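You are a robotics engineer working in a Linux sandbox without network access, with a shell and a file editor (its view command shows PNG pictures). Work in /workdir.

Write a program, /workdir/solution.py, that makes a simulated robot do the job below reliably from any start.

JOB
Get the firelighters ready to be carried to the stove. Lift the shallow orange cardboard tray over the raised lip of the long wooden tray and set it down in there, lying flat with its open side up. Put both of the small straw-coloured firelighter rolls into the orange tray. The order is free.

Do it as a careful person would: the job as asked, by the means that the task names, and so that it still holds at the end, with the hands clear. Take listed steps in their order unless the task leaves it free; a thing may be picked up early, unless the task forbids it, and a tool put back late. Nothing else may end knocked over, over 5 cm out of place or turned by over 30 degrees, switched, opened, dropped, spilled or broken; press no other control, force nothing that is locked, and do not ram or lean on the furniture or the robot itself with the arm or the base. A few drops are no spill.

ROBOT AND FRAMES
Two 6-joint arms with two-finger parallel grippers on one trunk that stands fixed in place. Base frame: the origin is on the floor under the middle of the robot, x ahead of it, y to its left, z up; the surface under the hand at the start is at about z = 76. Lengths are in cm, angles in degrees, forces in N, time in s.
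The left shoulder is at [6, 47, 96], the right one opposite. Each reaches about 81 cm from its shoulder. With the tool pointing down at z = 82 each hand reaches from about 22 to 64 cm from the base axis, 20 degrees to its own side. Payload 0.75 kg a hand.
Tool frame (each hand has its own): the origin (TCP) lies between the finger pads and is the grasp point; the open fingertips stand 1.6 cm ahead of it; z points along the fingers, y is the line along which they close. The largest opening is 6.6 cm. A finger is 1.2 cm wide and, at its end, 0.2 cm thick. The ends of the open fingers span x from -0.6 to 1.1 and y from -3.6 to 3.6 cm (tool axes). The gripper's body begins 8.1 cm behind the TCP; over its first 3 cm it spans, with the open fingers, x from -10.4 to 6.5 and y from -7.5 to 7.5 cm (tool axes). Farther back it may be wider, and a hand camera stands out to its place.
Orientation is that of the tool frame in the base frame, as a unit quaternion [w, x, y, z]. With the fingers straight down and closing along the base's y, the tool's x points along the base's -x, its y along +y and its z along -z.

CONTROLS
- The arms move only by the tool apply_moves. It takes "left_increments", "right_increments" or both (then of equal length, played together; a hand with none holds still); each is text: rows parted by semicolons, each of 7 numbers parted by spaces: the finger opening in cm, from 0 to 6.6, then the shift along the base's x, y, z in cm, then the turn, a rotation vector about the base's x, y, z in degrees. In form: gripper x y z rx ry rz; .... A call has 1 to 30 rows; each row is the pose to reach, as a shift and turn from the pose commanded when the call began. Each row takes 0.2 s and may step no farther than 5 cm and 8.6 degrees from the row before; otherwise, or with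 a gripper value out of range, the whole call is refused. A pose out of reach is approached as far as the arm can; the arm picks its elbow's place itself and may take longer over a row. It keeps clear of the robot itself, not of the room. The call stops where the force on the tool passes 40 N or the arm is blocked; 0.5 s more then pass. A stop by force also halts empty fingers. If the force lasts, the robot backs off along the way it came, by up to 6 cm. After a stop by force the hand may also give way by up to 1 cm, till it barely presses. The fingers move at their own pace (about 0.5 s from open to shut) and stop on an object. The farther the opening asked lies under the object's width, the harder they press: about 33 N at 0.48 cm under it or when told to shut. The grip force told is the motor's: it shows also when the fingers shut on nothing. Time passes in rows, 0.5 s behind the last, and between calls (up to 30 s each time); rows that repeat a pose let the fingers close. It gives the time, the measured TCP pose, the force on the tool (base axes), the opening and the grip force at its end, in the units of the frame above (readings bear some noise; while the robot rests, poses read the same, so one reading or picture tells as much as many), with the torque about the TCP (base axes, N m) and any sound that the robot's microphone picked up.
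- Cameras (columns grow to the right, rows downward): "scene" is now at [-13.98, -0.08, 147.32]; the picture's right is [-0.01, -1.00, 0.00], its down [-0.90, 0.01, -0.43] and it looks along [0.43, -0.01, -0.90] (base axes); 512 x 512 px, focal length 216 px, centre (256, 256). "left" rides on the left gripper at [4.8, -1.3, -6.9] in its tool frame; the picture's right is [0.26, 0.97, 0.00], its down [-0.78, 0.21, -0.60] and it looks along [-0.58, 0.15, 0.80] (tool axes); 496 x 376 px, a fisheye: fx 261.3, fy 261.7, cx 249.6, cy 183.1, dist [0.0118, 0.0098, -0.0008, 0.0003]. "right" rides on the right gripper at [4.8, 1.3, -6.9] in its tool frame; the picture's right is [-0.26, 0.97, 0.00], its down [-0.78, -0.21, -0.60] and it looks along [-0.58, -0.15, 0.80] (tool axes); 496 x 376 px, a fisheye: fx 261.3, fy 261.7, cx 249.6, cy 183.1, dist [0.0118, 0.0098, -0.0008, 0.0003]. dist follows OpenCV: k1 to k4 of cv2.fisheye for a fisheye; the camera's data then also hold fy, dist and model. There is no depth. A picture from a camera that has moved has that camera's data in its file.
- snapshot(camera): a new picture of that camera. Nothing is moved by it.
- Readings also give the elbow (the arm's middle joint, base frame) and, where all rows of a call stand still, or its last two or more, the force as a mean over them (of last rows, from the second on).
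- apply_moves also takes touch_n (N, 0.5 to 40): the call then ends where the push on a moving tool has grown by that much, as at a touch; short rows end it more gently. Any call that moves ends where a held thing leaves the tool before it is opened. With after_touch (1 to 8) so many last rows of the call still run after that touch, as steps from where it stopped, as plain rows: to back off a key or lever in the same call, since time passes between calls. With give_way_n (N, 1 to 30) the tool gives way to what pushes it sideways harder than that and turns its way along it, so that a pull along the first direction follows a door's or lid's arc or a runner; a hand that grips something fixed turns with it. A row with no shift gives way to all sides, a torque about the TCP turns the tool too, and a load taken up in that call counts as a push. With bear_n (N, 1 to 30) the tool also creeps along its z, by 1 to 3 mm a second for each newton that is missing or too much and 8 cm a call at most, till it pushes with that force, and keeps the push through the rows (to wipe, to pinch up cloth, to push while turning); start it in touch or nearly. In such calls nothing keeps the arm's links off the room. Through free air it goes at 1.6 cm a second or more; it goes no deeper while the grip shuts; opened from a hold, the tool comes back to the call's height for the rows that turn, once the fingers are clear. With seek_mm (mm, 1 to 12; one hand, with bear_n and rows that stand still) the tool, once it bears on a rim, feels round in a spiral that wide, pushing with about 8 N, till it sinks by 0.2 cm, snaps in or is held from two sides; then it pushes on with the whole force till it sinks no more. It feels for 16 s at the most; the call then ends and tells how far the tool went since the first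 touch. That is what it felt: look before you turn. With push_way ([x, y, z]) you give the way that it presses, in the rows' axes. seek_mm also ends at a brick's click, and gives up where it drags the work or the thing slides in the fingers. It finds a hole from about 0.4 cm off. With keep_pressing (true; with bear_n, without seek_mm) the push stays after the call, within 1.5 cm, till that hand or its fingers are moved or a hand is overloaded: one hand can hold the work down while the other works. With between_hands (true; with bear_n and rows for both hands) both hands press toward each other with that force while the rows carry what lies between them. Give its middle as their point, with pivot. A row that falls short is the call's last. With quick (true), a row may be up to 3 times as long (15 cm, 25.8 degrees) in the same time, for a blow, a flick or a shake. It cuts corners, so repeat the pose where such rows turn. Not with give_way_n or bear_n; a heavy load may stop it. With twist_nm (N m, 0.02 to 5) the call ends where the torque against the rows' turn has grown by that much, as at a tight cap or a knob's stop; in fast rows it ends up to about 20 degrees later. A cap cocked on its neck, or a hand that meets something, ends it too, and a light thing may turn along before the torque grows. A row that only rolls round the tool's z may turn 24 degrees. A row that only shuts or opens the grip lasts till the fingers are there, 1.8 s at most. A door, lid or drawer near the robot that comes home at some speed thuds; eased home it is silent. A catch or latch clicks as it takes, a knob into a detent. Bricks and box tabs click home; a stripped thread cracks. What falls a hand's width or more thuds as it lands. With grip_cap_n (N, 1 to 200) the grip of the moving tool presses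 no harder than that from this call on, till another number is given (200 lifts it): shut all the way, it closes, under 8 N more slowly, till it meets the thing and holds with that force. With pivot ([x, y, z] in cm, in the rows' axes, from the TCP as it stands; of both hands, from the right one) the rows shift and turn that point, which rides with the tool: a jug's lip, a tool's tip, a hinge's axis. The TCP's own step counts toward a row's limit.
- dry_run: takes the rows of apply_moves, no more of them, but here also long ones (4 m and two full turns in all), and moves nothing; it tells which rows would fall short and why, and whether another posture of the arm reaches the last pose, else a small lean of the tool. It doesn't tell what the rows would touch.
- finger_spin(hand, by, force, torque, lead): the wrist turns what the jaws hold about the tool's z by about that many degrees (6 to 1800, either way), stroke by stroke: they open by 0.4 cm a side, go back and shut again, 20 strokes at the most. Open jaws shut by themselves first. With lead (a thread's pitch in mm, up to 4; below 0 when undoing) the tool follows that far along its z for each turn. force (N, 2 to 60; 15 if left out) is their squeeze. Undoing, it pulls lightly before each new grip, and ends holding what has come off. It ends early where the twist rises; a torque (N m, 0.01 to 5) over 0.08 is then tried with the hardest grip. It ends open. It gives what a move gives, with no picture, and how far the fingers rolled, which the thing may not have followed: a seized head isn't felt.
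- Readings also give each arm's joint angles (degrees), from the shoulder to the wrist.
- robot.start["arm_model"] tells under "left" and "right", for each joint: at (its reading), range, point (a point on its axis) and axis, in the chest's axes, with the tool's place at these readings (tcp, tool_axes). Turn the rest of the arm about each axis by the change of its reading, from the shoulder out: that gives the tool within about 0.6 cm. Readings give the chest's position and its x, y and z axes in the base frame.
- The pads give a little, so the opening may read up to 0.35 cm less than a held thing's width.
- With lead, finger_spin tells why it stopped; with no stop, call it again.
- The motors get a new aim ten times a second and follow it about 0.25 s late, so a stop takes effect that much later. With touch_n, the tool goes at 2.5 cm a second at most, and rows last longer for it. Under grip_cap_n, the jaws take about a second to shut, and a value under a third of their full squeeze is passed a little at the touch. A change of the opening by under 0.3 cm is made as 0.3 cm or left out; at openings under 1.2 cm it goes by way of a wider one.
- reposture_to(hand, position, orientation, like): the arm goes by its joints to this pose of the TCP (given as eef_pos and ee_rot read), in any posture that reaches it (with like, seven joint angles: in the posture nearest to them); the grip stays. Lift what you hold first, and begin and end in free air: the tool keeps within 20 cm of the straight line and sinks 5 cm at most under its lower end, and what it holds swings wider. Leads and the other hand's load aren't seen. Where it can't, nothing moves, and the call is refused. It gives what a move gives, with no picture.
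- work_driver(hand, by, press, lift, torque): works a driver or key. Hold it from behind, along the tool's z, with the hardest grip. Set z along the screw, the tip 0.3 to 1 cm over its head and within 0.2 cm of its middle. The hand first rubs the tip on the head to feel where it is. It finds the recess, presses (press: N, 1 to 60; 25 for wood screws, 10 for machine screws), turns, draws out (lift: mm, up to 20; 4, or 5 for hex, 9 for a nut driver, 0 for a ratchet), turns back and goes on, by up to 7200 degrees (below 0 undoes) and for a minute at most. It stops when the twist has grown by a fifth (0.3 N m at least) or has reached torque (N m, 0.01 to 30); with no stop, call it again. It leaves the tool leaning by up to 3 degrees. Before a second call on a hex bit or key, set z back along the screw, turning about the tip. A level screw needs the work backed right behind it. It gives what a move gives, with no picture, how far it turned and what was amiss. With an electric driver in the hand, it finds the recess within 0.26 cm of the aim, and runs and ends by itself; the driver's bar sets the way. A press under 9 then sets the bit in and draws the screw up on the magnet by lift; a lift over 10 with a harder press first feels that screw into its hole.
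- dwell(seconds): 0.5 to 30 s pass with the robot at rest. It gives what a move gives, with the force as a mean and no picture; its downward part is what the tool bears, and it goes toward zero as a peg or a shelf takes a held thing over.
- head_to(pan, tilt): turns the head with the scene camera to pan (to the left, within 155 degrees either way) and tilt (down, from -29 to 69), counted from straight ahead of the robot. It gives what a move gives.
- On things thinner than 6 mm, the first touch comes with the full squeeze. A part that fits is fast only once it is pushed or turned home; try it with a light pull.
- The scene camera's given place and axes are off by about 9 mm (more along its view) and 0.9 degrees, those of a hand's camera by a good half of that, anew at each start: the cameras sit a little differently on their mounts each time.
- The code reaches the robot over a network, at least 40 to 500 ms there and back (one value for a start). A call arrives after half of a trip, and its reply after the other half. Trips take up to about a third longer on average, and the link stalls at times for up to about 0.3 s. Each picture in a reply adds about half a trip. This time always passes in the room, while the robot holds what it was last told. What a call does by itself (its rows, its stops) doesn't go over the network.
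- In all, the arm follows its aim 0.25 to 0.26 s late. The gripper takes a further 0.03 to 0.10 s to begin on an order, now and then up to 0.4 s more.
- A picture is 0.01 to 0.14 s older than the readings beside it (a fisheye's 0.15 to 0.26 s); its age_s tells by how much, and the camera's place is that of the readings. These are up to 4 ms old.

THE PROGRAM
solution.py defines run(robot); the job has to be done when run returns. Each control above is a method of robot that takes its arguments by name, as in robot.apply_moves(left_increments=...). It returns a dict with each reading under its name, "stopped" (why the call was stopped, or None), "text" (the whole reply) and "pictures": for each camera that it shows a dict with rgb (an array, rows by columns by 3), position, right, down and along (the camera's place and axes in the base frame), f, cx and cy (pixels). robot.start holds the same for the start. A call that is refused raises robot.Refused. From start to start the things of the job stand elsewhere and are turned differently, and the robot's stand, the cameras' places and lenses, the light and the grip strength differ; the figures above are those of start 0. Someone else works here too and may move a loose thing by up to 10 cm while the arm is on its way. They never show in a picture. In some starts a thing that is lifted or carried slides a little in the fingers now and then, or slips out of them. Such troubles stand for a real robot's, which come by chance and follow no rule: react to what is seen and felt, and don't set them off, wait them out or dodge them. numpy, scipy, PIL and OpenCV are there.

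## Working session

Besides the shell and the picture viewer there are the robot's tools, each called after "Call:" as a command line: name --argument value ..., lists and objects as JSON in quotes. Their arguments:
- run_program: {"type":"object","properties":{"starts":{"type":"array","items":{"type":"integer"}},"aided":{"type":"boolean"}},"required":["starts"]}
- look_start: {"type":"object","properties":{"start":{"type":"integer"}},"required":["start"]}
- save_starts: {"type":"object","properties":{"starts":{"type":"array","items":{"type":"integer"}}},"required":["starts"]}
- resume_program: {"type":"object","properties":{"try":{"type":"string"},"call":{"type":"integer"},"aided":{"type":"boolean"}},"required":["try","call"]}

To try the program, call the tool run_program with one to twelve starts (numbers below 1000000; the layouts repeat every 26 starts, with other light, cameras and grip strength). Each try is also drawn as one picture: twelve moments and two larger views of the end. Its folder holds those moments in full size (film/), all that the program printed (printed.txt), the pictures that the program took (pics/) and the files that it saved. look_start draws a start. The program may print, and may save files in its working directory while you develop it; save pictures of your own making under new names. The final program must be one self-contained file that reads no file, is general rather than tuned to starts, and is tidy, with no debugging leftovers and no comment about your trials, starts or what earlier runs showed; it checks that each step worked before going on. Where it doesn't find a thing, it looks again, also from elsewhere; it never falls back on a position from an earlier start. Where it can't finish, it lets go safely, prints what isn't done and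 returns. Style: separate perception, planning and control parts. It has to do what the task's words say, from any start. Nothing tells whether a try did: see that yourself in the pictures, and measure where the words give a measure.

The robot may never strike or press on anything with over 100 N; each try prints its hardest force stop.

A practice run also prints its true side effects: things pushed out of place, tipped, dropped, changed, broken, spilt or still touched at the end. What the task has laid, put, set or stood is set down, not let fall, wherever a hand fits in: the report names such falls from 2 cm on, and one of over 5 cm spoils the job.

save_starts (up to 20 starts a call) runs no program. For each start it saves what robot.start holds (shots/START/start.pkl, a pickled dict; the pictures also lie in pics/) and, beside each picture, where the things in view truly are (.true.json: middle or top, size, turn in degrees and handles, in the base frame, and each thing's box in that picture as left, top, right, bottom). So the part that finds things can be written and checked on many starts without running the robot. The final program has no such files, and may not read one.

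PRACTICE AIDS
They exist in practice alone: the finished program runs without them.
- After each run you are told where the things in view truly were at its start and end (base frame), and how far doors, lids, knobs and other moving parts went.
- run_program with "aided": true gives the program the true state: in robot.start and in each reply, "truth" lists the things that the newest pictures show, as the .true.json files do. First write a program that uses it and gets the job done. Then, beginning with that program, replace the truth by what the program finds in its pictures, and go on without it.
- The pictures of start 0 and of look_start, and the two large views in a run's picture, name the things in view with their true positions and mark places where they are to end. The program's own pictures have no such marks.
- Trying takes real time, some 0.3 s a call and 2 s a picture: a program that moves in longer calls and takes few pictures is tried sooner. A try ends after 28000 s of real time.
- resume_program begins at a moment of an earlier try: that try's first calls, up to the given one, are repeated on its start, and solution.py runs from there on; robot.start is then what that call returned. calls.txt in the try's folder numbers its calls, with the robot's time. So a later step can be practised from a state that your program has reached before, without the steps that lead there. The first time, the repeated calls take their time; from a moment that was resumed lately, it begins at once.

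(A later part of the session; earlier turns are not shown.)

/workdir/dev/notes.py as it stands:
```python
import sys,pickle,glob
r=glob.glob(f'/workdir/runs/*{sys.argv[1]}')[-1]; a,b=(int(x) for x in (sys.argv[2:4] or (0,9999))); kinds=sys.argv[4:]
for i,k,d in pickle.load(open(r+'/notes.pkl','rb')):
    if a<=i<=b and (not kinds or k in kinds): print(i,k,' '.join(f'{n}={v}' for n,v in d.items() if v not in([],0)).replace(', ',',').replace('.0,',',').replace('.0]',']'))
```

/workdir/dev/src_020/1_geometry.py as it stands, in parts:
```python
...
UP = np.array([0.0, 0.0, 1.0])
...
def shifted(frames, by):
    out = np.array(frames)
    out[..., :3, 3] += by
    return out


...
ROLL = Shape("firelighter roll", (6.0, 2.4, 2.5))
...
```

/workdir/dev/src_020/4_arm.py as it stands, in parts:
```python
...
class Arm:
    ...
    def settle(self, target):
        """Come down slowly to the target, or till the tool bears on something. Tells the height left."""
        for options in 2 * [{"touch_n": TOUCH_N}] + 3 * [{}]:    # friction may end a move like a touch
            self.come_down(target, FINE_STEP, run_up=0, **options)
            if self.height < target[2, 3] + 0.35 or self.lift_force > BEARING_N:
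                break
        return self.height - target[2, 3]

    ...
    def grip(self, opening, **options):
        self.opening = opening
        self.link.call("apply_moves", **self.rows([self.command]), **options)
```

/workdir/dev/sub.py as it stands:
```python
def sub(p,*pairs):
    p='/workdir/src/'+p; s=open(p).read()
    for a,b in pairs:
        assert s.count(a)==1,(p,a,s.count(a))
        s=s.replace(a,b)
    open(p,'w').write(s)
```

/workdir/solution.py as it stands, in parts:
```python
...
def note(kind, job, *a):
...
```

```bash
cd /workdir && cat src/5_job.py
```

```text
# ======================================================================================
# Control: the job
# ======================================================================================

MAX_ROUNDS = 22
HEAD_POSES = ((0, 55), (0, 66), (18, 50), (-18, 50))
CLEAR_Z = 89.0                  # at this height the hand is clear of the things of the job
FIRST_LOOK, LAST_LOOK = 9.0, 3.3    # heights over a grasp or a place from which the hand checks its aim
INSPECT_LOOK, SEARCH_LOOK = 12.5, 17.5    # heights over the carton, and over unknown ground
MISHAPS = (Setback, ValueError, IndexError)    # the last two come from pictures that fit nothing
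MAX_OFFSET, MAX_DRIFT = 5.5, 2.8    # between the head camera and the arms; its change from one look to the next


def parking_pose(hand):
    """Beside the table's middle, out of the head camera's way."""
    return pose((24.0, 38.0 if hand == "left" else -38.0, 103.0)) @ POINTING_DOWN


def miss(tool, target, along, across, skew):
    """How far the tool is beside its target or turned off it, as a share of what is allowed."""
    error = difference(tool, target)
    x, y, _ = (error[:3] * (1, 1, 0)) @ tool[:3, :3]
    return max(abs(x) / along, abs(y) / across, abs(error[5]) / skew)


class Job:
    def __init__(self, robot):
        self.link = Link(robot)
        self.arms = {hand: Arm(self.link, hand) for hand in HANDS}
        self.cameras = Cameras(self.link)
        self.scene = Scene()
        self.failed_grasps = []
        self.registered = False     # whether the link's offset has been measured
        self.head_pose = None
        self.searches = 0

    @property
    def planner(self):
        reaches = {hand: arm.reach for hand, arm in self.arms.items()}
        deck_leeway = 0.7 * self.searches    # if stuck, try closer to the deck: the robot keeps clear of it by itself
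        return Planner(reaches, self.link.offset, self.scene, self.failed_grasps, deck_leeway)

    def run(self):
        """Tells what is left undone."""
        for _ in range(MAX_ROUNDS):
            try:
                self.withdraw()
                if not self.survey():
                    return ["the wooden tray and the orange tray were not both found"]
                if self.scene.disturbed and self.scene.carton_at_tray:
                    self.inspect()
                elif not self.scene.left_to_do:
                    return []
                elif transfer := self.planner.next_transfer():
                    self.move(transfer)
                elif not self.search():
                    break
            except MISHAPS as mishap:
                print(f"Looking again: {mishap}")
        return self.scene.left_to_do or ["the result could not be checked"]

    def withdraw(self, but=None):
        """Open the hands and take them out of the way."""
        for arm in self.arms.values():
            if arm is not but and norm(arm.reading[:3, 3] - parking_pose(arm.hand)[:3, 3]) > 4.0:
                arm.rise(CLEAR_Z)
                arm.opening = WIDE_OPEN
                arm.follow([parking_pose(arm.hand)], TRAVEL_STEP)

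    # ---- looking ----

    def survey(self):
        """Look over the table, from other head poses if something is missing."""
        for head_pose in HEAD_POSES:
            if head_pose != self.head_pose:
                self.link.call("head_to", pan=head_pose[0], tilt=head_pose[1])
                self.head_pose = head_pose
            found = self.scene.survey(self.cameras.head_view())
            note('survey', self)
            if found and len(self.scene.packed + self.scene.loose) >= ROLL_COUNT - self.scene.disturbed:
                return True
        return found

    def register(self, expected, seen, drift=MAX_DRIFT):
        """Take the step from where a thing was expected to where the hand finds it into the offset.

        Tells whether that step was small enough; if not, the thing has been moved.
        """
        step = (seen.centre - expected.centre) * (1, 1, 0)
        if norm(self.link.offset + step) > MAX_OFFSET or self.registered and norm(step) > drift:
            self.registered = False
            return False
        self.link.offset = self.link.offset + step
        self.registered = True
        seen.pose = shifted(seen.pose, -step)
        return True

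    def sight_carton(self, view, held_roll=None):
        """Measure the carton with a hand camera. Tells whether it is where it was expected."""
        scene = self.scene
        seen = (carton_under_roll(view, scene.carton, scene.tray, held_roll) if held_roll
                else carton_in_sight(view, scene.carton, scene.tray))
        note('carton', self, seen)
        if seen is None:
            scene.carton.measured = False
            return False
        flat = lying(CARTON, *seen.centre[:2], seen.yaw, scene.tray)
        if seen.tilt < LEVEL and seen.centre[2] < flat.centre[2] + 2.0:
            seen = flat
        in_place = (seen is not flat and scene.carton_flat) or self.register(scene.carton, seen)
        scene.move_carton(replace(seen, measured=True))
        return in_place

    def sight_roll(self, view, roll):
        """Measure a roll with a hand camera. Tells whether it is where it was expected."""
        rolls = [seen for seen in rolls_in_sight(view, roll.centre, roll)
                 if all(norm(seen.centre - packed.centre) > 1.5 for packed in self.scene.packed)]
        seen = min(rolls, key=lambda seen: norm(seen.centre - roll.centre), default=None)
        note('roll', self, seen, roll)
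        if seen is not None:
            seen = seen.facing_like(roll)
            turned = roll.measured and abs(wrapped(seen.yaw - roll.yaw)) > 30
            if not turned and self.register(roll, seen):
                roll.pose, roll.measured = seen.pose, True
                return True
        self.scene.doubted.append(roll.centre)
        roll.measured = False
        return False

    def look_at(self, thing, height):
        """Bring a hand camera over a thing; gives its view, or None if no hand gets there."""
        choice = self.planner.viewpoint(thing, height, {hand: arm.pose for hand, arm in self.arms.items()})
        if choice is None:
            return None
        arm, tool = self.arms[choice[0]], choice[1]
        self.withdraw(but=arm)
        arm.rise(tool[2, 3] - 1.0)
        arm.opening = WIDE_OPEN
        arm.go(tool)
        return self.cameras.hand_view(arm)

    def inspect(self):
        """See from close by how the carton lies and which rolls are in it."""
        scene = self.scene
        view = self.look_at(scene.carton, INSPECT_LOOK)
        offset = self.link.offset
        if view is None or not self.sight_carton(view):
            raise Setback("the orange tray is not where it was expected")
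        view.eye = view.eye + offset - self.link.offset
        if scene.carton.tilt < LEVEL:
            scene.sort_rolls(view)
        scene.disturbed = False
        note('inspect', self)

    def search(self):
        """Look with the hand cameras where the head camera cannot see. Tells whether that was worth trying."""
        scene = self.scene
        self.searches += 1
        if self.searches > 3:
            return False
        scene.loose = []
        spots = [roll.centre for roll in scene.maybe]
        spots += [scene.tray.centre + side * scene.tray.pose[:3, 0] for side in (-8, 8)]
        spots += [np.array([x, y]) for x, y in product((26, 42), (16, 0, -16))]
        self.inspect()
        for x, y, *_ in spots:
            if len(scene.packed + scene.loose) >= ROLL_COUNT:
                break
            spot = lying(ROLL, x, y, 90, scene.tray)
            if view := self.look_at(spot, SEARCH_LOOK):
                seen = [replace(lying(ROLL, *roll.centre[:2], roll.yaw, scene.tray), measured=True)
                        for roll in rolls_in_sight(view, spot.centre) if not scene.carton.surrounds(roll.centre, 1.0)]
                scene.set_loose(scene.loose + seen)
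        return True

    # ---- handling ----

    def move(self, transfer):
        """Pick a thing up and set it down at its place, or else back where it was."""
        arm, thing = self.arms[transfer.hand], transfer.thing
        note('plan', self, transfer)
        try:
            self.come_over(arm, transfer)
        except Setback:
            self.failed_grasps.append(thing.pose @ transfer.grasp)
            raise
        origin = thing.pose
        try:
            self.grasp(arm, transfer)
            self.bring(arm, transfer)
        except MISHAPS:
            self.put_back(arm, replace(transfer, place=origin))
            raise
        finally:
            arm.grip(max(arm.opening, HANDLING[thing.shape].release))
            self.scene.disturbed, thing.measured = True, False
        if thing is self.scene.carton:
            self.scene.move_carton(Thing(CARTON, transfer.place))
        else:
            self.scene.loose.remove(thing)
            self.scene.packed += [Thing(ROLL, transfer.place)] if transfer.container else []
        if transfer.container:
            self.inspect()

    def put_back(self, arm, transfer):
        """Set down what the hand may still hold, so that it does not fall when the fingers open."""
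        for _ in range(3):
            with suppress(*MISHAPS):
                if self.holds(arm, transfer.thing):
                    self.carry(arm, transfer)
                    self.lower(arm, transfer)
                return

    def come_over(self, arm, transfer):
        """Bring the fingers just over the grasp, correcting by sight."""
        thing = transfer.thing

        def over(height):
            return shifted(thing.pose @ transfer.grasp, height * UP)

        def sight():
            view = self.cameras.hand_view(arm)
            if not (self.sight_carton(view) if thing.shape is CARTON else self.sight_roll(view, thing)):
                raise Setback(f"the {thing.shape.name} is not where it was expected")

        arm.opening = WIDE_OPEN
        toward_camera = pose((1.5, 0, 0))
        arm.come_down(over(FIRST_LOOK) @ toward_camera, TRAVEL_STEP)
        sight()
        if not self.planner.holds_good(transfer):
            raise Setback(f"the {thing.shape.name} needs another grasp")
        arm.opening = transfer.opening
        for _ in range(4):
            arm.come_down(over(LAST_LOOK))
            sight()
            note('aim', self, difference(arm.pose, over(LAST_LOOK)))
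            off = miss(arm.pose, over(LAST_LOOK), 0.9, 0.13 * transfer.opening, HANDLING[thing.shape].skew)
            if off < 1.0:
                return
        if off > 2.0:
            raise Setback(f"the hand does not get over the {thing.shape.name}")

    def holds(self, arm, thing):
        least, most = HANDLING[thing.shape].held
        return arm.opening == 0 and least < arm.gap < most

    def grasp(self, arm, transfer):
        thing, handling = transfer.thing, HANDLING[transfer.thing.shape]
        target = thing.pose @ transfer.grasp
        short = arm.settle(target)
        note('settled', self, short)
        if short < 0.7:
            arm.grip(0, grip_cap_n=handling.squeeze)
            if arm.gap > handling.held[1]:    # the fingertips drag on the ground
                arm.rise(arm.height + 0.4)
                arm.grip(0)
        if not self.holds(arm, thing):
            self.failed_grasps.append(target)
            raise Setback(f"the fingers did not get the {thing.shape.name}")
        transfer.grasp = np.linalg.inv(thing.pose) @ shifted(target, (arm.height - target[2, 3]) * UP)

    def load(self, arm, transfer, view=None):
        """Where the held thing is now. Puts the transfer's grasp right if it has slid in the fingers."""
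        shape, tool = transfer.thing.shape, arm.pose
        if not self.holds(arm, transfer.thing):
            raise Setback(f"the {shape.name} has slipped out of the fingers")
        load = Thing(shape, tool @ np.linalg.inv(transfer.grasp))
        if view is None:
            return load
        if shape is ROLL:
            load = slid_roll(view, load, tool)
            transfer.grasp = np.linalg.inv(load.pose) @ tool
        elif seen := held_carton(view, load, tool):
            load = seen
            pinch = transform(tool, FINGERTIP[None] - 0.6 * UP)[0]
            transfer.grasp = np.linalg.inv(load.levelled(pinch)) @ tool
        note('load', self, load, transfer)
        return load

    def carry(self, arm, transfer):
        """Lift the load over everything in its way and take it over its place."""
        load = self.load(arm, transfer)
        for _ in range(3):
            height = self.planner.carrying_height(transfer, arm.pose, np.linalg.inv(arm.pose) @ load.pose)
            if arm.height > height - 0.4:
                break
            arm.rise(height)
            load = self.load(arm, transfer, self.cameras.hand_view(arm) if load.shape is CARTON else None)
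        target = transfer.place @ transfer.grasp
        arm.go(shifted(target, (max(arm.command[2, 3] + arm.trail[2], height) - target[2, 3]) * UP), CARRY_STEP)

    def sight_place(self, arm, transfer):
        """Measure the load against its container. Gives the load, or None if the container has been moved."""
        scene, container = self.scene, transfer.container
        view = self.cameras.hand_view(arm)
        load = self.load(arm, transfer, view)
        within = np.linalg.inv(container.pose) @ transfer.place if container else None
        if container is scene.carton:
            if not self.sight_carton(view, load):
                scene.follow_tray(self.cameras.head_view())
                return None
        else:
            head_view = self.cameras.head_view()
            if scene.follow_tray(head_view):
                return None
            seen = carried_carton(head_view, load) if container else None
            note('carried', self, seen, load)
            if seen:
                self.register(seen, load, drift=np.inf)
        if container:
            transfer.place = container.pose @ within
        return load

    def line_up(self, arm, transfer):
        """Bring the load just over its place, correcting by sight. Tells whether that place is still there."""
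        handling = HANDLING[transfer.thing.shape]
        for look in range(5):
            load = self.sight_place(arm, transfer)
            if load is None:
                return False
            target = transfer.place @ transfer.grasp
            note('over', self, difference(arm.pose, target))
            off = miss(arm.pose, target, handling.leeway, handling.leeway, handling.skew)
            if (look > 0 and off < 1.0) or look == 4:
                return off < 1.8
            height = target[2, 3] + LAST_LOOK
            if transfer.container is self.scene.tray:
                height = arm.height + RIM_Z + 1.0 - load.corners[:, 2].min()
            arm.come_down(shifted(target, (height - target[2, 3]) * UP))

    def lower(self, arm, transfer):
        """Lower the load onto its place. Tells how much higher than that it has come to rest."""
        short = arm.settle(shifted(transfer.place @ transfer.grasp, -0.2 * UP))
        note('lowered', self, short)
        return short

    def bring(self, arm, transfer):
        """Carry the load to its place till it rests there; the fingers stay shut."""
        for attempt in range(5):
            self.carry(arm, transfer)
            if not self.line_up(arm, transfer):
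                transfer.place = self.planner.other_place(transfer)
                if transfer.place is None:
                    break
            elif self.lower(arm, transfer) < 1.0 + 0.4 * attempt:
                if transfer.thing.shape is ROLL or not self.holds(arm, transfer.thing):
                    return
                if self.load(arm, transfer, self.cameras.hand_view(arm)).tilt < 1.5 * LEVEL:
                    return
        raise Setback(f"the {transfer.thing.shape.name} does not come to rest at its place")


def run(robot):
    job = Job(robot)
    undone = job.run()
    try:
        job.withdraw()
    except Setback as setback:
        undone.append(f"the hands are not clear: {setback}")
    if undone:
        print("Not done: " + "; ".join(undone))
    else:
        print("Done: the orange tray lies in the wooden tray with both rolls in it.")
```

```bash
cd /workdir && cat src/4_arm.py && cat dev/build.py dev/sub.py
```

```text
# ======================================================================================
# Control: the arms
# ======================================================================================

ROWS_PER_CALL = 21
TRAVEL_STEP, CARRY_STEP, FINE_STEP = 3.5, 2.5, 0.6    # longest shift of a row
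TURN_STEP = 8.0
RISE_LAG = 2.4          # friction keeps a rising tool about this far below its command
RUN_UP = 3.5
TOUCH_N = 24.0          # friction alone changes the force reading by nearly this much
BEARING_N = 10.0        # an upward force that friction does not explain


class Setback(Exception):
    """A step did not work out; the table has to be looked at anew."""


class Link:
    """The robot's controls, and its newest readings."""

    def __init__(self, robot):
        self.robot, self.readings = robot, robot.start
        self.offset = np.zeros(3)    # from where the head camera places a thing to where the arms find it

    def call(self, control, **arguments):
        try:
            reply = getattr(self.robot, control)(**arguments)
        except self.robot.Refused as refusal:
            raise Setback(f"{control} was refused: {refusal}") from refusal
        if "left_eef_pos" in reply:
            self.readings = reply
        return reply

    def picture(self, camera):
        return self.call("snapshot", camera=camera)["pictures"][camera]


class Arm:
    """Moves one tool to poses in the scene's frame, allowing for the way it trails its command."""

    def __init__(self, link, hand):
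        self.link, self.hand = link, hand
        self.reach = Reach(link.readings["arm_model"][hand], np.array(link.readings["chest position"]))
        self.command = self.reading
        self.opening = WIDE_OPEN
        self.trail = np.zeros(6)    # from the command to the tool, as last seen after coming down

    @property
    def reading(self):
        w, x, y, z = self.link.readings[f"{self.hand}_ee_rot"]
        turn = Rotation.from_quat([x, y, z, w]).as_rotvec(degrees=True)
        return pose(self.link.readings[f"{self.hand}_eef_pos"], turn)

    @property
    def pose(self):
        return shifted(self.reading, -self.link.offset)

    @property
    def height(self):
        return self.pose[2, 3]

    @property
    def gap(self):
        return self.link.readings[f"{self.hand}_finger_gap"]

    @property
    def lift_force(self):
        return self.link.readings[f"{self.hand}_contact_force"][2]

    def rows(self, poses):
        steps = (difference(self.command, target) for target in poses)
        text = "; ".join(" ".join(f"{value:.3f}" for value in (self.opening, *step)) for step in steps)
        return {f"{self.hand}_increments": text}

    def leg(self, start, end, step):
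        """Poses for the rows from start to end, easing in and out."""
        probe = self.reach.way(start, end, np.linspace(0, 1, 13))
        parts = np.array([difference(a, b) for a, b in zip(probe, probe[1:])])
        count = 12 * max(norm(parts[:, :3]).max() / step, norm(parts[:, 3:]).max() / TURN_STEP)
        speeds = np.concatenate([[0.35, 0.7], np.ones(max(int(np.ceil(count - 2.1)), 0)), [0.7, 0.35]])
        return self.reach.way(start, end, np.cumsum(speeds) / speeds.sum())

    def follow(self, stations, step, **options):
        """Lead the command from station to station. Tells whether it got to the last."""
        stations = self.reach.eased(np.array(stations))
        way = np.concatenate([self.leg(start, end, step) for start, end in zip([self.command, *stations], stations)])
        for poses in np.array_split(way, int(np.ceil(len(way) / ROWS_PER_CALL))):
            reply = self.link.call("apply_moves", **self.rows(poses), **options)
            stop = reply["stopped"] or ""
            if not stop and "out of reach" not in reply["text"]:
                self.command = poses[-1]
                continue
            rests = [self.reading] if "now the measured" in stop else [self.command, *poses]
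            self.command = min(rests, key=lambda rest: norm(difference(rest, self.reading) / [1, 1, 1, 10, 10, 10]))
            if "held thing" in stop and self.gap > SHUT:    # it has only shifted in the fingers
                return self.follow(stations, step, **options)
            if stop and "touch_n" not in options:
                raise Setback(f"the {self.hand} hand was {stop}")
            return False
        return True

    def command_for(self, target):
        return displaced(shifted(target, self.link.offset), -self.trail)

    def go(self, target, step=TRAVEL_STEP):
        self.follow([self.command_for(target)], step)

    def come_down(self, target, step=CARRY_STEP, run_up=RUN_UP, **options):
        """Arrive from straight above, so that friction leaves the tool off its command as it did the last time."""
        command = self.command_for(target)
        if self.follow([shifted(command, run_up * UP), command] if run_up else [command], step, **options):
            self.trail = difference(self.command, self.reading)

    def settle(self, target):
        """Come down slowly to the target, or till the tool bears on something. Tells the height left."""
        for options in 2 * [{"touch_n": TOUCH_N}] + 3 * [{}]:    # friction may end a move like a touch
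            self.come_down(target, FINE_STEP, run_up=0, **options)
            if self.height < target[2, 3] + 0.35 or self.lift_force > BEARING_N:
                break
        return self.height - target[2, 3]

    def rise(self, height, step=CARRY_STEP):
        """Go straight up to at least this height, as far as the arm reaches."""
        for _ in range(3):
            missing = height - self.height
            by = max(height + RISE_LAG - self.command[2, 3], missing)
            if missing < 0.3 or not self.follow([shifted(self.command, by * UP)], step):
                break

    def grip(self, opening, **options):
        self.opening = opening
        self.link.call("apply_moves", **self.rows([self.command]), **options)
import sys,glob,re
s=''.join(open(f).read() for f in sorted(glob.glob('/workdir/src/[1-5]*.py')))
if sys.argv[1:]==['final']: s=''.join(l for l in s.splitlines(True) if not re.match(r"\s*(note\(|DBG)",l))
else: s+=open('/workdir/dev/logtail.py').read()
compile(s,'solution.py','exec'); open('/workdir/solution.py','w').write(s); print(len(s.splitlines()),'lines')
def sub(p,*pairs):
    p='/workdir/src/'+p; s=open(p).read()
    for a,b in pairs:
        assert s.count(a)==1,(p,a,s.count(a))
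        s=s.replace(a,b)
    open(p,'w').write(s)
```

```bash
cd /workdir && cat src/3_planning.py
```

```text
# ======================================================================================
# Planning
# ======================================================================================

HOVER = 10.0                              # the hand comes to and leaves a place this high above it
MIN_CLEARANCE = 0.35
AMPLE_CLEARANCE = 2.0
LEAST_SPARE = 1.3                         # the arm stays this short of its full stretch
RELAY_COST = 2.0


def lean_and_heading(tools):
    """Split tool orientations into a lean from the vertical (rotation vector) and a heading about it."""
    along, across = tools[..., :3, 2], tools[..., :3, 0]
    axis = np.cross(-UP, along)
    angle = np.degrees(np.arctan2(norm(axis), -along[..., 2]))
    lean = axis * (angle / np.maximum(norm(axis), 1e-9))[..., None]
    upright = across - (along - UP) * (-across[..., 2] / (1 - along[..., 2]))[..., None]
    return lean, np.degrees(np.arctan2(-upright[..., 1], -upright[..., 0]))


class Reach:
    """Which tool poses an arm can take, and the ways between them."""

    def __init__(self, model, chest):
        joints = np.array(model["point"])
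        self.shoulder = joints[1] + chest
        self.span = norm(joints[3] - joints[1]) + norm(joints[5] - joints[3])
        self.hand_length = norm(np.array(model["tcp"]) - joints[5])

    def to_wrist(self, tools):
        return tools[..., :3, 3] - self.hand_length * tools[..., :3, 2] - self.shoulder

    def bearing(self, tools):
        wrist = self.to_wrist(tools)
        return np.degrees(np.arctan2(wrist[..., 1], wrist[..., 0]))

    def spare(self, tools):
        """How much farther the arm could stretch."""
        return self.span - norm(self.to_wrist(tools))

    def eased(self, tools):
        """These poses, leaned about the TCP toward the shoulder where the arm would have to stretch fully."""
        axis = np.cross(self.to_wrist(tools), UP)
        angle = np.degrees(np.clip(LEAST_SPARE - self.spare(tools), 0, 5.0) / (0.85 * self.hand_length))
        places = tools[..., :3, 3]
        return pose(places, axis * (angle / norm(axis))[..., None]) @ shifted(tools, -places)

    def cost(self, tools):
        """How awkward it is to work at these poses; infinite where the arm cannot."""
        lean, heading = lean_and_heading(tools)
        twist = np.abs(wrapped(heading - self.bearing(tools)))
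        wrist = self.to_wrist(shifted(tools, HOVER * UP))
        spare = self.span - norm(wrist)
        inward = -np.sum(tools[..., :3, 2] * wrist, -1) / norm(wrist)
        cost = (np.maximum(7.0 - spare, 0) / 4) ** 2 + (norm(lean) / 25) ** 2 + 0.5 * (twist / 150) ** 4
        return np.where((spare > LEAST_SPARE) & (twist < 155) & (norm(lean) < 42) & (inward < 0.55), cost, np.inf)

    def way(self, start, end, shares):
        """Poses along the straight way; the hand turns the way round that the wrist allows."""
        ends = np.array([start, end])
        lean, heading = lean_and_heading(ends)
        heading = self.bearing(ends) + wrapped(heading - self.bearing(ends))
        mix = np.column_stack([1 - shares, shares])
        return pose(mix @ ends[:, :3, 3], mix @ lean) @ pose(turn=(mix @ heading)[:, None] * UP) @ POINTING_DOWN


@dataclass
class Options:
    """Poses to choose from, with what speaks against each."""
    poses: np.ndarray
    costs: np.ndarray

    def __getitem__(self, which):
        return Options(self.poses[which], self.costs[which])

    def feasible(self):
        return self[np.isfinite(self.costs)]


def wall_grasps():
    """Pinches on the carton's walls, in the carton's frame. The hand may lean along the wall."""
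    poses, costs = [], []
    for wall, flip, place, lean in product(range(4), (0, 180), (-1, -0.5, 0, 0.5, 1), range(-35, 36, 7)):
        half_length, half_depth = CARTON.half[:2] if wall % 2 == 0 else CARTON.half[1::-1]
        along = place * (half_length - 2.6)
        height = CARTON.floor_z + 0.45 + 0.6 * abs(np.sin(np.radians(lean)))
        poses.append(pose(turn=90 * wall * UP) @ pose((along, half_depth - CARTON.wall / 2, height), (0, lean, 0))
                     @ pose(turn=flip * UP) @ POINTING_DOWN @ pose(-FINGERTIP))
        costs.append((along / 4) ** 2)
    return Options(np.array(poses), np.array(costs))


def roll_grasps():
    """Grasps across a roll, in the roll's frame."""
    poses, costs = [], []
    for flip, along, pitch, bank in product((0, 180), (-1, 0, 1), range(-35, 36, 7), (-24, -17, -9, 0, 9, 17, 24)):
        height = -ROLL.half[2] + 0.45 + 0.6 * abs(np.sin(np.radians(pitch))) + 1.5 * abs(np.sin(np.radians(bank)))
        poses.append(pose((0, 0, height), (bank, 0, 0)) @ pose((along, 0, 0), (0, pitch, 0))
                     @ pose(turn=flip * UP) @ POINTING_DOWN @ pose(-FINGERTIP))
        costs.append(0.3 * along ** 2 + (bank / 18) ** 2)
    return Options(np.array(poses), np.array(costs))


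@dataclass(frozen=True)
class Handling:
    """How a kind of thing is gripped."""
    grasps: Options
    openings: tuple     # on the way down, the preferred one first
    release: float      # opening for letting go
    squeeze: float      # N
    held: tuple         # range of the opening while the thing is in the fingers
    skew: float         # how far the hand may be turned off the planned grasp or place
    leeway: float       # how far the thing may be set down off its place


HANDLING = {
    CARTON: Handling(wall_grasps(), openings=(3.8, 2.4), release=1.8, squeeze=14.0, held=(SHUT, 1.0),
                     skew=5.0, leeway=0.8),
    ROLL: Handling(roll_grasps(), openings=(5.6, 4.2), release=3.6, squeeze=10.0, held=(1.5, 3.8),
                   skew=11.0, leeway=0.55),
}


def places_within(shape, container, last):
    """Poses for a thing on the floor of its container. Only the last roll may lie lengthwise: it leaves no room."""
    z = container.shape.floor_z + shape.half[2]
    if shape is CARTON:
        spots = [(x, y, yaw, (x / 6) ** 2)
                 for x, y, yaw in product((-5, -2.5, 0, 2.5, 5), (-0.8, 0, 0.8), (0, 180))]
    else:
        spots = [(end * x, 0, yaw, 0.005 * abs(wrapped(2 * yaw - 180)) + 2.0 * max(2.9 - x, 0))
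                 for end, x, yaw in product((-1, 1), (2.2, 2.9, 3.4), (60, 90, 120, 240, 270, 300))]
        if last:
            spots += [(end * 2.7, y, yaw, 2.0) for end, y, yaw in product((-1, 1), (-1.2, 0, 1.2), (0, 180))]
    x, y, yaw, costs = np.array(spots, float).T
    return Options(container.pose @ level_poses(x, y, z, yaw), costs)


@dataclass
class Transfer:
    """One pick and place."""
    hand: str
    thing: Thing
    grasp: np.ndarray       # the tool in the thing's frame
    opening: float
    place: np.ndarray       # where the thing is to lie
    container: Thing        # None for a place on the table
    cost: float


class Planner:
    """Chooses hands, grasps and places in the scene's frame; the arms' readings lie off it by the offset."""

    def __init__(self, reaches, offset, scene, failed_grasps, deck_leeway):
        self.reaches, self.offset, self.scene, self.failed_grasps = reaches, offset, scene, failed_grasps
        self.deck = Thing(DECK.shape, shifted(DECK.pose, -offset - (deck_leeway, 0, 0)))

    def reach_cost(self, hand, tools):
        return self.reaches[hand].cost(shifted(tools, self.offset))

    def clearance(self, points, without=None):
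        """Least distance from each set of points (..., n, 3) to the room and the things in it."""
        distances = [thing.distance(points) for thing in [self.deck, *self.scene.things] if thing is not without]
        return np.min(distances + [self.scene.ground.distance(points)], axis=(0, -1))

    @staticmethod
    def crowding(clearance):
        return np.where(clearance > MIN_CLEARANCE, np.maximum(AMPLE_CLEARANCE - clearance, 0) ** 2, np.inf)

    def tool_costs(self, hand, tools, opening, without=None):
        costs = self.reach_cost(hand, tools)
        flat_costs, flat_tools, body = costs.reshape(-1), tools.reshape(-1, 4, 4), gripper_points(opening)
        reachable = np.flatnonzero(np.isfinite(flat_costs))
        for part in np.array_split(reachable, 1 + len(reachable) // 500):
            flat_costs[part] += self.crowding(self.clearance(transform(flat_tools[part], body), without))
        return flat_costs.reshape(costs.shape)

    def pick_costs(self, hand, thing):
        """The cost of each grasp on a thing, and the opening to come down with."""
        handling = HANDLING[thing.shape]
        tools = thing.pose @ handling.grasps.poses
        passed = None if thing.shape.wall else thing
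        costs = np.array([self.tool_costs(hand, tools, opening, passed) + 0.8 * rank
                          for rank, opening in enumerate(handling.openings)])
        for failed in self.failed_grasps:
            costs += 1.5 * (norm(tools[:, :3, 3] - failed[:3, 3]) < 2.5) * (tools[:, :3, 0] @ failed[:3, 0] > 0.8)
        return handling.grasps.costs + costs.min(0), np.array(handling.openings)[costs.argmin(0)]

    def roomy(self, thing, places):
        """The places where the thing itself fits, the tight ones at a higher cost."""
        outline = transform(places.poses, underside(thing.shape))
        weight = 1.0 if thing.shape is CARTON else 0.5
        return Options(places.poses, places.costs + weight * self.crowding(self.clearance(outline, thing))).feasible()

    def put_costs(self, hand, thing, grasps, places):
        """Costs (place, grasp) of setting a thing down."""
        tools = places.poses[:, None] @ grasps[None]
        return places.costs[:, None] + self.tool_costs(hand, tools, HANDLING[thing.shape].release, thing)

    def best_transfer(self, hand, thing, places, container):
        costs, openings = self.pick_costs(hand, thing)
        usable = np.argsort(costs)[:min(120, np.isfinite(costs).sum())]
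        if not len(usable) or not len(places.costs):
            return None
        grasps = HANDLING[thing.shape].grasps.poses[usable]
        total = costs[usable] + self.put_costs(hand, thing, grasps, places)
        place, grasp = np.unravel_index(total.argmin(), total.shape)
        if np.isinf(total[place, grasp]):
            return None
        return Transfer(hand, thing, grasps[grasp], openings[usable[grasp]], places.poses[place], container,
                        total[place, grasp])

    def container_places(self, thing, container):
        return self.roomy(thing, places_within(thing.shape, container, len(self.scene.packed) == ROLL_COUNT - 1))

    def table_places(self, thing):
        """Free places on the table between the arms."""
        x, y, yaw = np.meshgrid(np.arange(22, 56, 1.5), np.arange(-18, 18.1, 1.5), np.arange(0, 180, 22.5))
        poses = level_poses(x.ravel(), y.ravel(), TABLE_Z + thing.shape.half[2], yaw.ravel())
        room = self.scene.ground.room(transform(poses, underside(thing.shape))).min(-1)
        in_tray = self.scene.tray.surrounds(poses[:, :3, 3])
        costs = np.where((room > 1.0) & ~in_tray, (np.maximum(4.0 - room, 0) / 2) ** 2, np.inf)
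        return self.roomy(thing, Options(poses, costs).feasible())

    def relay(self, first, second, thing, places):
        """The first hand sets the thing down where the second can take it on to one of the places."""
        handling = HANDLING[thing.shape]
        onward = handling.grasps.costs + self.put_costs(second, thing, handling.grasps.poses, places).min(0)
        grasps = Options(handling.grasps.poses, onward).feasible()
        stops = self.table_places(thing)
        if not len(grasps.costs) or not len(stops.costs):
            return None
        grasps = grasps[np.argsort(grasps.costs)[:60]]
        tools = stops.poses[:, None] @ grasps.poses[None]
        way = 0.02 * norm(stops.poses[:, :3, 3] - thing.centre)
        first_reach = self.reach_cost(first, stops.poses[:, None] @ handling.grasps.poses[None, ::7]).min(1)
        rough = stops.costs + way + first_reach + (grasps.costs + self.reach_cost(second, tools)).min(1)
        short_list = np.argsort(rough)[:120]
        pick = (grasps.costs + self.tool_costs(second, tools[short_list], handling.openings[0], thing)).min(1)
        stops = Options(stops.poses[short_list], (stops.costs + way)[short_list] + pick + RELAY_COST).feasible()
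        stops = stops[np.argsort(stops.costs)[:60]]
        both_ways = Options(np.concatenate([stops.poses, stops.poses @ pose(turn=180 * UP)]), np.tile(stops.costs, 2))
        return self.best_transfer(first, thing, both_ways, None)

    def toward(self, thing, container):
        """The best next transfer on the way of a thing into its container."""
        places = self.container_places(thing, container)
        if not len(places.costs):
            return None
        direct = cheapest(self.best_transfer(hand, thing, places, container) for hand in self.reaches)
        if direct and direct.cost < 2 * RELAY_COST:
            return direct
        near, far = sorted(self.reaches, key=lambda hand: norm(container.centre - self.reaches[hand].shoulder))
        return cheapest([direct, self.relay(far, near, thing, places)])

    def next_transfer(self):
        """The carton goes first, unless rolls have to be cleared out of its way."""
        scene = self.scene
        transfer = None if scene.carton_seated else self.toward(scene.carton, scene.tray)
        if transfer is None and scene.carton.tilt < LEVEL:
            transfer = cheapest(self.toward(roll, scene.carton) for roll in scene.loose)
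        return transfer

    def holds_good(self, transfer):
        """Whether the transfer still has room and reach, now that the thing has been seen from close by."""
        thing = transfer.thing
        tools = np.array([thing.pose, transfer.place]) @ transfer.grasp
        body = transform(tools[0], gripper_points(transfer.opening))
        reach_costs = self.reach_cost(transfer.hand, shifted(tools, -0.5 * HOVER * UP))
        return self.clearance(body, None if thing.shape.wall else thing) > 0.05 and np.isfinite(reach_costs).all()

    def other_place(self, transfer):
        """The best place for what the hand holds, now that the scene has changed; None if there is none."""
        thing = transfer.thing
        if transfer.container:
            places = self.container_places(thing, transfer.container)
        else:
            places = self.table_places(thing)
            places.costs += 0.2 * norm(places.poses[:, :3, :] - transfer.place[:3, :]).sum(-1)
        costs = self.put_costs(transfer.hand, thing, transfer.grasp[None], places)[:, 0]
        return places.poses[costs.argmin()] if np.isfinite(costs).any() else None

    def carrying_height(self, transfer, tool, load):
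        """The lowest height of the tool at which it and its load, in the tool's frame, pass over everything."""
        body = np.concatenate([gripper_points(HANDLING[transfer.thing.shape].release),
                               transform(load, underside(transfer.thing.shape))])
        target = transfer.place @ transfer.grasp
        way = self.reaches[transfer.hand].way(*shifted([tool, target], self.offset), np.linspace(0, 1, 25))
        way = shifted(way, -self.offset - way[:, 2:3, 3] * UP)
        swept = transform(way, body).reshape(-1, 3)
        heights = RIM_Z + 1.7 - swept[:, 2].min() + np.arange(0, 9, 2)
        clearances = np.array([self.clearance(swept + height * UP, transfer.thing) for height in heights])
        return heights[np.argmax(np.minimum(clearances, 1.5))]

    def viewpoint(self, thing, height, tools):
        """The hand and the pose from which to look down on a thing, given where the tools are now."""
        headings, leans = (grid.reshape(-1, 1) for grid in np.meshgrid(np.arange(0, 360, 15), (0, 10, 20, 30)))
        choices = []
        for hand, tool in tools.items():
            axis = np.cross(thing.centre - self.reaches[hand].shoulder, UP)
            poses = (pose(thing.centre, leans * axis / norm(axis)) @ pose(turn=headings * UP)
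                     @ POINTING_DOWN @ pose(-height / np.cos(np.radians(leans)) * UP))
            costs = (self.reach_cost(hand, shifted(poses, -HOVER * UP)) + (poses[:, :3, 0] @ thing.pose[:3, 0]) ** 2
                     + self.crowding(self.clearance(transform(poses, gripper_points(WIDE_OPEN))))
                     + 0.03 * norm(poses[:, :3, 3] - tool[:3, 3]) + 0.3 * norm(poses[:, :3, 0] - tool[:3, 0]))
            choices.append((costs.min(), hand, poses[costs.argmin()]))
        cost, hand, tool = min(choices, key=lambda choice: choice[0])
        return (hand, tool) if np.isfinite(cost) else None


def cheapest(transfers):
    return min(filter(None, transfers), key=lambda transfer: transfer.cost, default=None)
```

```bash
cd /workdir && cp -r src dev/src_025 && PYTHONPATH=dev python - <<'E'
from sub import sub
sub('5_job.py',("""        if short < 0.7:
            arm.grip(0, grip_cap_n=handling.squeeze)
""","""        if short < 0.7:
            if thing.shape is ROLL and abs(target[2, 1]) > 0.2:    # one fingertip stands high: ground the other one
                arm.settle(shifted(target, -0.8 * UP))
            arm.grip(0, grip_cap_n=handling.squeeze)
"""))
E
python dev/build.py; ls; ls runs 2>/dev/null | tail -5
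```

```text
1899 lines
dev
mont.py
pics
runs
shots
solution.py
src
start0
tab.py
v
022_start80
022_start81
023_start68
024_start68
025_start68
```

```bash
cd /workdir && grep -n -A6 "if short < 0.7" src/5_job.py && grep -c "note(" solution.py
```

```text
254:        if short < 0.7:
255-            if thing.shape is ROLL and abs(target[2, 1]) > 0.2:    # one fingertip stands high: ground the other one
256-                arm.settle(shifted(target, -0.8 * UP))
257-            arm.grip(0, grip_cap_n=handling.squeeze)
258-            if arm.gap > handling.held[1]:    # the fingertips drag on the ground
259-                arm.rise(arm.height + 0.4)
260-                arm.grip(0)
12
```

Call:
resume_program --try "022_start68" --call 106 --aided true

```text
start 68: the program ran to its end; ended at 344 s after 60 calls; force stops 0; side effects: none; picture: runs/026_start68/film.png
truly, at the start (base frame, cm): firelighter carton middle [39.4, -14.9, 77.0], turned -62.0 degrees; kindling tray middle [42.6, 15.0, 78.5], turned 92.0 degrees; firelighter middle [31.8, -3.8, 77.3], turned -3.0 degrees; firelighter middle [23.8, 12.0, 77.3], turned -75.0 degrees; photo slide middle [50.0, -20.0, 76.1], turned -89.0 degrees; photo slide middle [50.0, -13.5, 76.1], turned -90.0 degrees; money jar lid middle [59.9, -32.0, 89.8], turned to -0.0 degrees (shut 0.0, open 110.0); money jar zero button middle [63.0, -32.0, 90.9], slid to -0.0 (shut 0.0, open 0.2); photo slide middle [57.0, -20.0, 76.1], turned -87.0 degrees; photo slide middle [57.0, -13.5, 76.1], turned -92.0 degrees; counting money jar middle [60.5, -32.0, 83.0], turned -90.0 degrees; coin middle [49.0, -41.0, 76.1], turned -30.0 degrees; coin middle [53.0, -41.0, 76.1], turned -30.0 degrees; coin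 middle [49.5, -44.6, 76.1], turned -30.0 degrees; slide viewer middle [64.3, 0.0, 80.2], turned 90.0 degrees; coin middle [57.1, -41.0, 76.1], turned -30.0 degrees
truly, at the end (base frame, cm): firelighter carton middle [42.3, 16.0, 77.8], turned 89.0 degrees; kindling tray middle [42.6, 15.0, 78.5], turned 92.0 degrees; firelighter middle [41.7, 12.4, 78.5], turned -1.0 degrees; firelighter middle [42.1, 19.2, 78.5], turned 177.0 degrees; tin of metal polish middle [31.0, -59.0, 77.1], turned -90.0 degrees; coin middle [49.0, -41.0, 76.1], turned -30.0 degrees; coin middle [49.5, -44.6, 76.1], turned -30.0 degrees; battery tester middle [54.0, 40.0, 77.3], turned -90.0 degrees; coin middle [48.5, -48.2, 76.1], turned -30.0 degrees; money jar lid middle [59.9, -32.0, 89.8], turned to -0.0 degrees (shut 0.0, open 110.0); coin middle [53.0, -41.0, 76.1], turned -30.0 degrees; coin middle [53.8, -44.6, 76.1], turned -30.0 degrees; money jar zero button middle [63.0, -32.0, 90.9], slid to -0.0 (shut 0.0, open 0.2); coin middle [52.9, -48.2, 76.1], turned -30.0 degrees; photo slide middle [50.0, -20.0, 76.1], turned -89.0 degrees; counting money jar middle [60.5, -32.0, 83.0], turned -90.0 degrees
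truly, parts that move: money jar lid turns from 0 (shut) to 110 (open) degrees: -0 at the start, -0 to -0 on the way, -0 at the end; money jar zero button slides from 0 (shut) to 2 (open) mm: -0 at the start, -0 to -0 on the way, -0 at the end; battery tester button slides from 0 (shut) to 2 (open) mm: -0 at the start, -0 to -0 on the way, -0 at the end; slide viewer switch turns from 0 (shut) to 24 (open) degrees: -0 at the start, -0 to -0 on the way, -0 at the end
Looking again: the firelighter roll needs another grasp
Done: the orange tray lies in the wooden tray with both rolls in it.
```

```bash
cd /workdir && python dev/notes.py 026_start68 2>&1 | cut -c1-200 | tail -40; tail -45 runs/026_start68/calls.txt | cut -c1-200
```

```text
2 survey offset=[0,0] tray=([44.9,15.7,78.5],92,0) carton=([45,16.6,77.8],89,0) loose=[([24.8,11.2,77.2],105,0)] tsc=[0.78,0.78] cc=[4.5,48] spots=[(0.984,[25,11]),(0.102,[68,31]),(0.035,[58,41]),(0.0
4 survey offset=[0,0] tray=([44.8,15.3,78.5],91,0) carton=([44.9,16.3,77.8],89,0) loose=[([24.8,11.2,77.2],105,0)] tsc=[0.8,0.58] cc=[3.2,46.8] spots=[(1,[25,11]),(0.101,[68,32]),(0.052,[59,39]),(0.04
6 survey offset=[0,0] tray=([44.6,16.1,78.5],91,0) carton=([44.8,17.1,77.8],88,0) loose=[([24.8,12,77.2],105,0)] tsc=[0.79,0.6] cc=[2.2,12.6] spots=[(0.981,[25,12]),(0.468,[67,32]),(0.052,[56,31]),(0.
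8 survey offset=[0,0] tray=([45,15.3,78.5],92,0) carton=([45.3,16.1,77.8],90,0) loose=[([24.8,10.8,77.2],105,0)] tsc=[0.77,0.53] cc=[1.7,47.4] spots=[(0.986,[25,11]),(0.099,[68,31]),(0.036,[54,40]),(0
8 plan offset=[0,0] hand=left thing=firelighter roll at=([24.8,10.8,77.2],105,0) to=([45.3,13.2,78.4],180,0) into=orange tray cost=2.0 opening=5.6 lean=11
10 roll offset=[0,0] seen=([21.3,9.7,77.2],104,0) was=([24.8,10.8,77.2],105,0) f=[([21.3,9.7],[1,0.19,7.01,2.19,1,1,1,0.14,0.32,0])]
14 survey offset=[-3.5,-1.1] tray=([45,15.7,78.5],92,0) carton=([45.2,16.6,77.8],89,0) loose=[([24.8,10.8,77.2],104,0)] tsc=[0.79,0.55] cc=[1,11.2] spots=[(0.984,[25,12]),(0.199,[68,31]),(0.034,[58,40
16 survey offset=[-3.5,-1.1] tray=([44.8,15.3,78.5],91,0) carton=([44.9,16.3,77.8],88,0) loose=[([24.8,10.8,77.2],104,0)] tsc=[0.78,0.58] cc=[2.7,42.6] spots=[(1,[25,11]),(0.096,[68,31]),(0.036,[58,41
18 survey offset=[-3.5,-1.1] tray=([44.8,16.2,78.5],91,0) carton=([44.8,17.1,77.8],89,0) loose=[([24.8,10.8,77.2],104,0)] tsc=[0.79,0.61] cc=[2.2,51.2] spots=[(1,[25,12]),(0.224,[68,33]),(0.046,[53,41
20 survey offset=[-3.5,-1.1] tray=([45.1,15.2,78.5],92,0) carton=([45.3,16.1,77.8],90,0) loose=[([24.8,10.8,77.2],104,0)] tsc=[0.77,0.52] cc=[1.3,11.4] spots=[(1,[25,11]),(0.098,[68,31]),(0.041,[54,40
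22 carton offset=[-3.5,-1.1] seen=([44.8,15.9,78],90,4) was=([45.3,16.1,77.8],90,0) fit=[1.1,1,4]
22 inspect offset=[-4,-1.3] tray=([45.1,15.2,78.5],92,0) carton=([45.3,16.1,77.8],90,0) packed=[([45,12.7,78.4],177,0)] f=[([45,12.7],[1,0.32,6.66,2.29,1,1,1,0.15,0.23,0.51])]
28 survey offset=[-4,-1.3] tray=([44.8,15.6,78.5],91,0) carton=([45,16.5,77.8],90,0) packed=[([44.7,13.1,78.4],177,0)] loose=[([24.4,11.5,77.2],102,0)] tsc=[0.79,0.56] cc=[7.2,43.9] spots=[(0.958,[25,
30 carton offset=[-4,-1.3] seen=([45.3,16.1,77.9],90,4) was=([45,16.5,77.8],90,0) fit=[0.9,1,4]
30 inspect offset=[-3.7,-1.7] tray=([44.8,15.6,78.5],91,0) carton=([45,16.5,77.8],90,0) packed=[([44.6,13.1,78.4],179,0)] f=[([24.4,11.5],[0.83,0.14,7.32,1.86,1,0.83,1,0.13,0.33,0.16]),([44.6,13.1],[1
35 survey offset=[-3.7,-1.7] tray=([45,15.6,78.5],91,0) carton=([44.9,16.5,77.8],90,0) packed=[([44.5,13.1,78.4],179,0)] loose=[([24.1,11.8,77.2],103,0)] tsc=[0.79,0.54] cc=[5.2,44.3] spots=[(0.961,[2
35 plan offset=[-3.7,-1.7] hand=left thing=firelighter roll at=([24.1,11.8,77.2],103,0) to=([44.9,19.9,78.4],0,0) into=orange tray cost=9.8 opening=4.2 lean=25
37 roll offset=[-3.7,-1.7] seen=([25.2,11.1,77.2],105,0) was=([24.1,11.8,77.2],103,0) f=[([24.1,11.8],[0.64,0.14,6.9,1.64,1,0.94,1,0.14,0.32,0.19]),([25.2,11.1],[0.82,0.17,7.16,2.18,1,0.82,1,0.13,0.33
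39 roll offset=[-2.5,-2.4] seen=([24.5,12.6,77.2],103,0) was=([24.1,11.8,77.2],105,0) f=[([24.5,12.6],[1,0.18,7.08,2.14,1,1,1,0.13,0.35,0])]
39 aim offset=[-2.1,-1.7] v=[0.5,0.7,0,0.1,-0.2,-1.6]
41 roll offset=[-2.1,-1.7] seen=([24.1,11.6,77.2],104,0) was=([24.1,11.8,77.2],103,0) f=[([24.1,11.6],[1,0.18,7.2,2.16,1,1,1,0.13,0.35,0.02])]
41 aim offset=[-2.1,-1.9] v=[0.1,-0.3,0.1,-0.1,0.2,0.8]
42 settled offset=[-2.1,-1.9] v=0.4
47 load offset=[-2.1,-1.9] load=([44.5,19.9,86.7],0,1) grasp=[-1.4,-0.6,1.4] rise=0.03
47 carton offset=[-2.1,-1.9] seen=([42.8,17.6,77.8],90,2) was=([44.9,16.5,77.8],90,0) fit=[0.8,1,2]
47 over offset=[-4.2,-0.8] v=[-1.8,1,-8.3,-0.8,-0.9,0.2]
49 load offset=[-4.2,-0.8] load=([44.9,19.8,80.2],0,1) grasp=[-1.4,-0.6,1.4] rise=0.04
49 carton offset=[-4.2,-0.8] seen=([45.3,16.8,77.3],91,1) was=([44.9,16.5,77.8],90,0) fit=[1.1,1,1]
49 over offset=[-3.8,-0.6] v=[0.3,0.3,-1.8,-0.5,-0.7,1.5]
50 lowered offset=[-3.8,-0.6] v=-0.1
54 carton offset=[-3.8,-0.6] seen=([45.1,15.7,78.1],90,4) was=([44.9,16.5,77.8],91,0) fit=[1.6,1,4]
54 inspect offset=[-3.6,-1.4] tray=([45,15.6,78.5],91,0) carton=([44.9,16.5,77.8],90,0) packed=[([43.9,12.8,78.4],178,0),([44.5,19.9,78.4],175,0)] f=[([43.9,12.8],[1,0.3,7.2,2.44,1,1,1,0.15,0.24,0.13]
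58 survey offset=[-3.6,-1.4] tray=([45,15.6,78.5],91,0) carton=([44.9,16.5,77.8],90,0) packed=[([44,12.8,78.4],178,0),([44.5,19.9,78.4],176,0)] tsc=[0.8,0.6] cc=[5.8,15.7] spots=[(0.21,[68,31]),(0.037
122 256.2 s snapshot
123 259.0 s head_to
124 259.4 s snapshot
125 262.1 s head_to
126 262.6 s snapshot
127 265.4 s head_to
128 265.9 s snapshot
129 270.7 s apply_moves
130 271.1 s snapshot
131 273.5 s apply_moves
132 276.2 s apply_moves
133 276.7 s snapshot
134 280.2 s apply_moves
135 281.8 s head_to
136 282.1 s snapshot
137 286.9 s apply_moves
138 287.2 s snapshot
139 289.5 s apply_moves
140 292.0 s apply_moves
141 292.4 s snapshot
142 295.9 s apply_moves
143 296.3 s snapshot
144 302.2 s apply_moves
145 302.6 s snapshot
146 305.4 s apply_moves
147 305.8 s snapshot
148 308.6 s apply_moves
149 309.1 s snapshot
150 311.9 s apply_moves
151 313.6 s apply_moves
152 315.7 s apply_moves
153 318.0 s apply_moves
154 322.1 s apply_moves
155 322.6 s snapshot
156 325.4 s apply_moves
157 325.9 s snapshot
158 328.3 s apply_moves
159 329.6 s apply_moves
160 331.9 s apply_moves
161 334.1 s apply_moves
162 334.7 s snapshot
163 336.8 s apply_moves
164 340.2 s apply_moves
165 343.3 s apply_moves
166 343.7 s snapshot
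```

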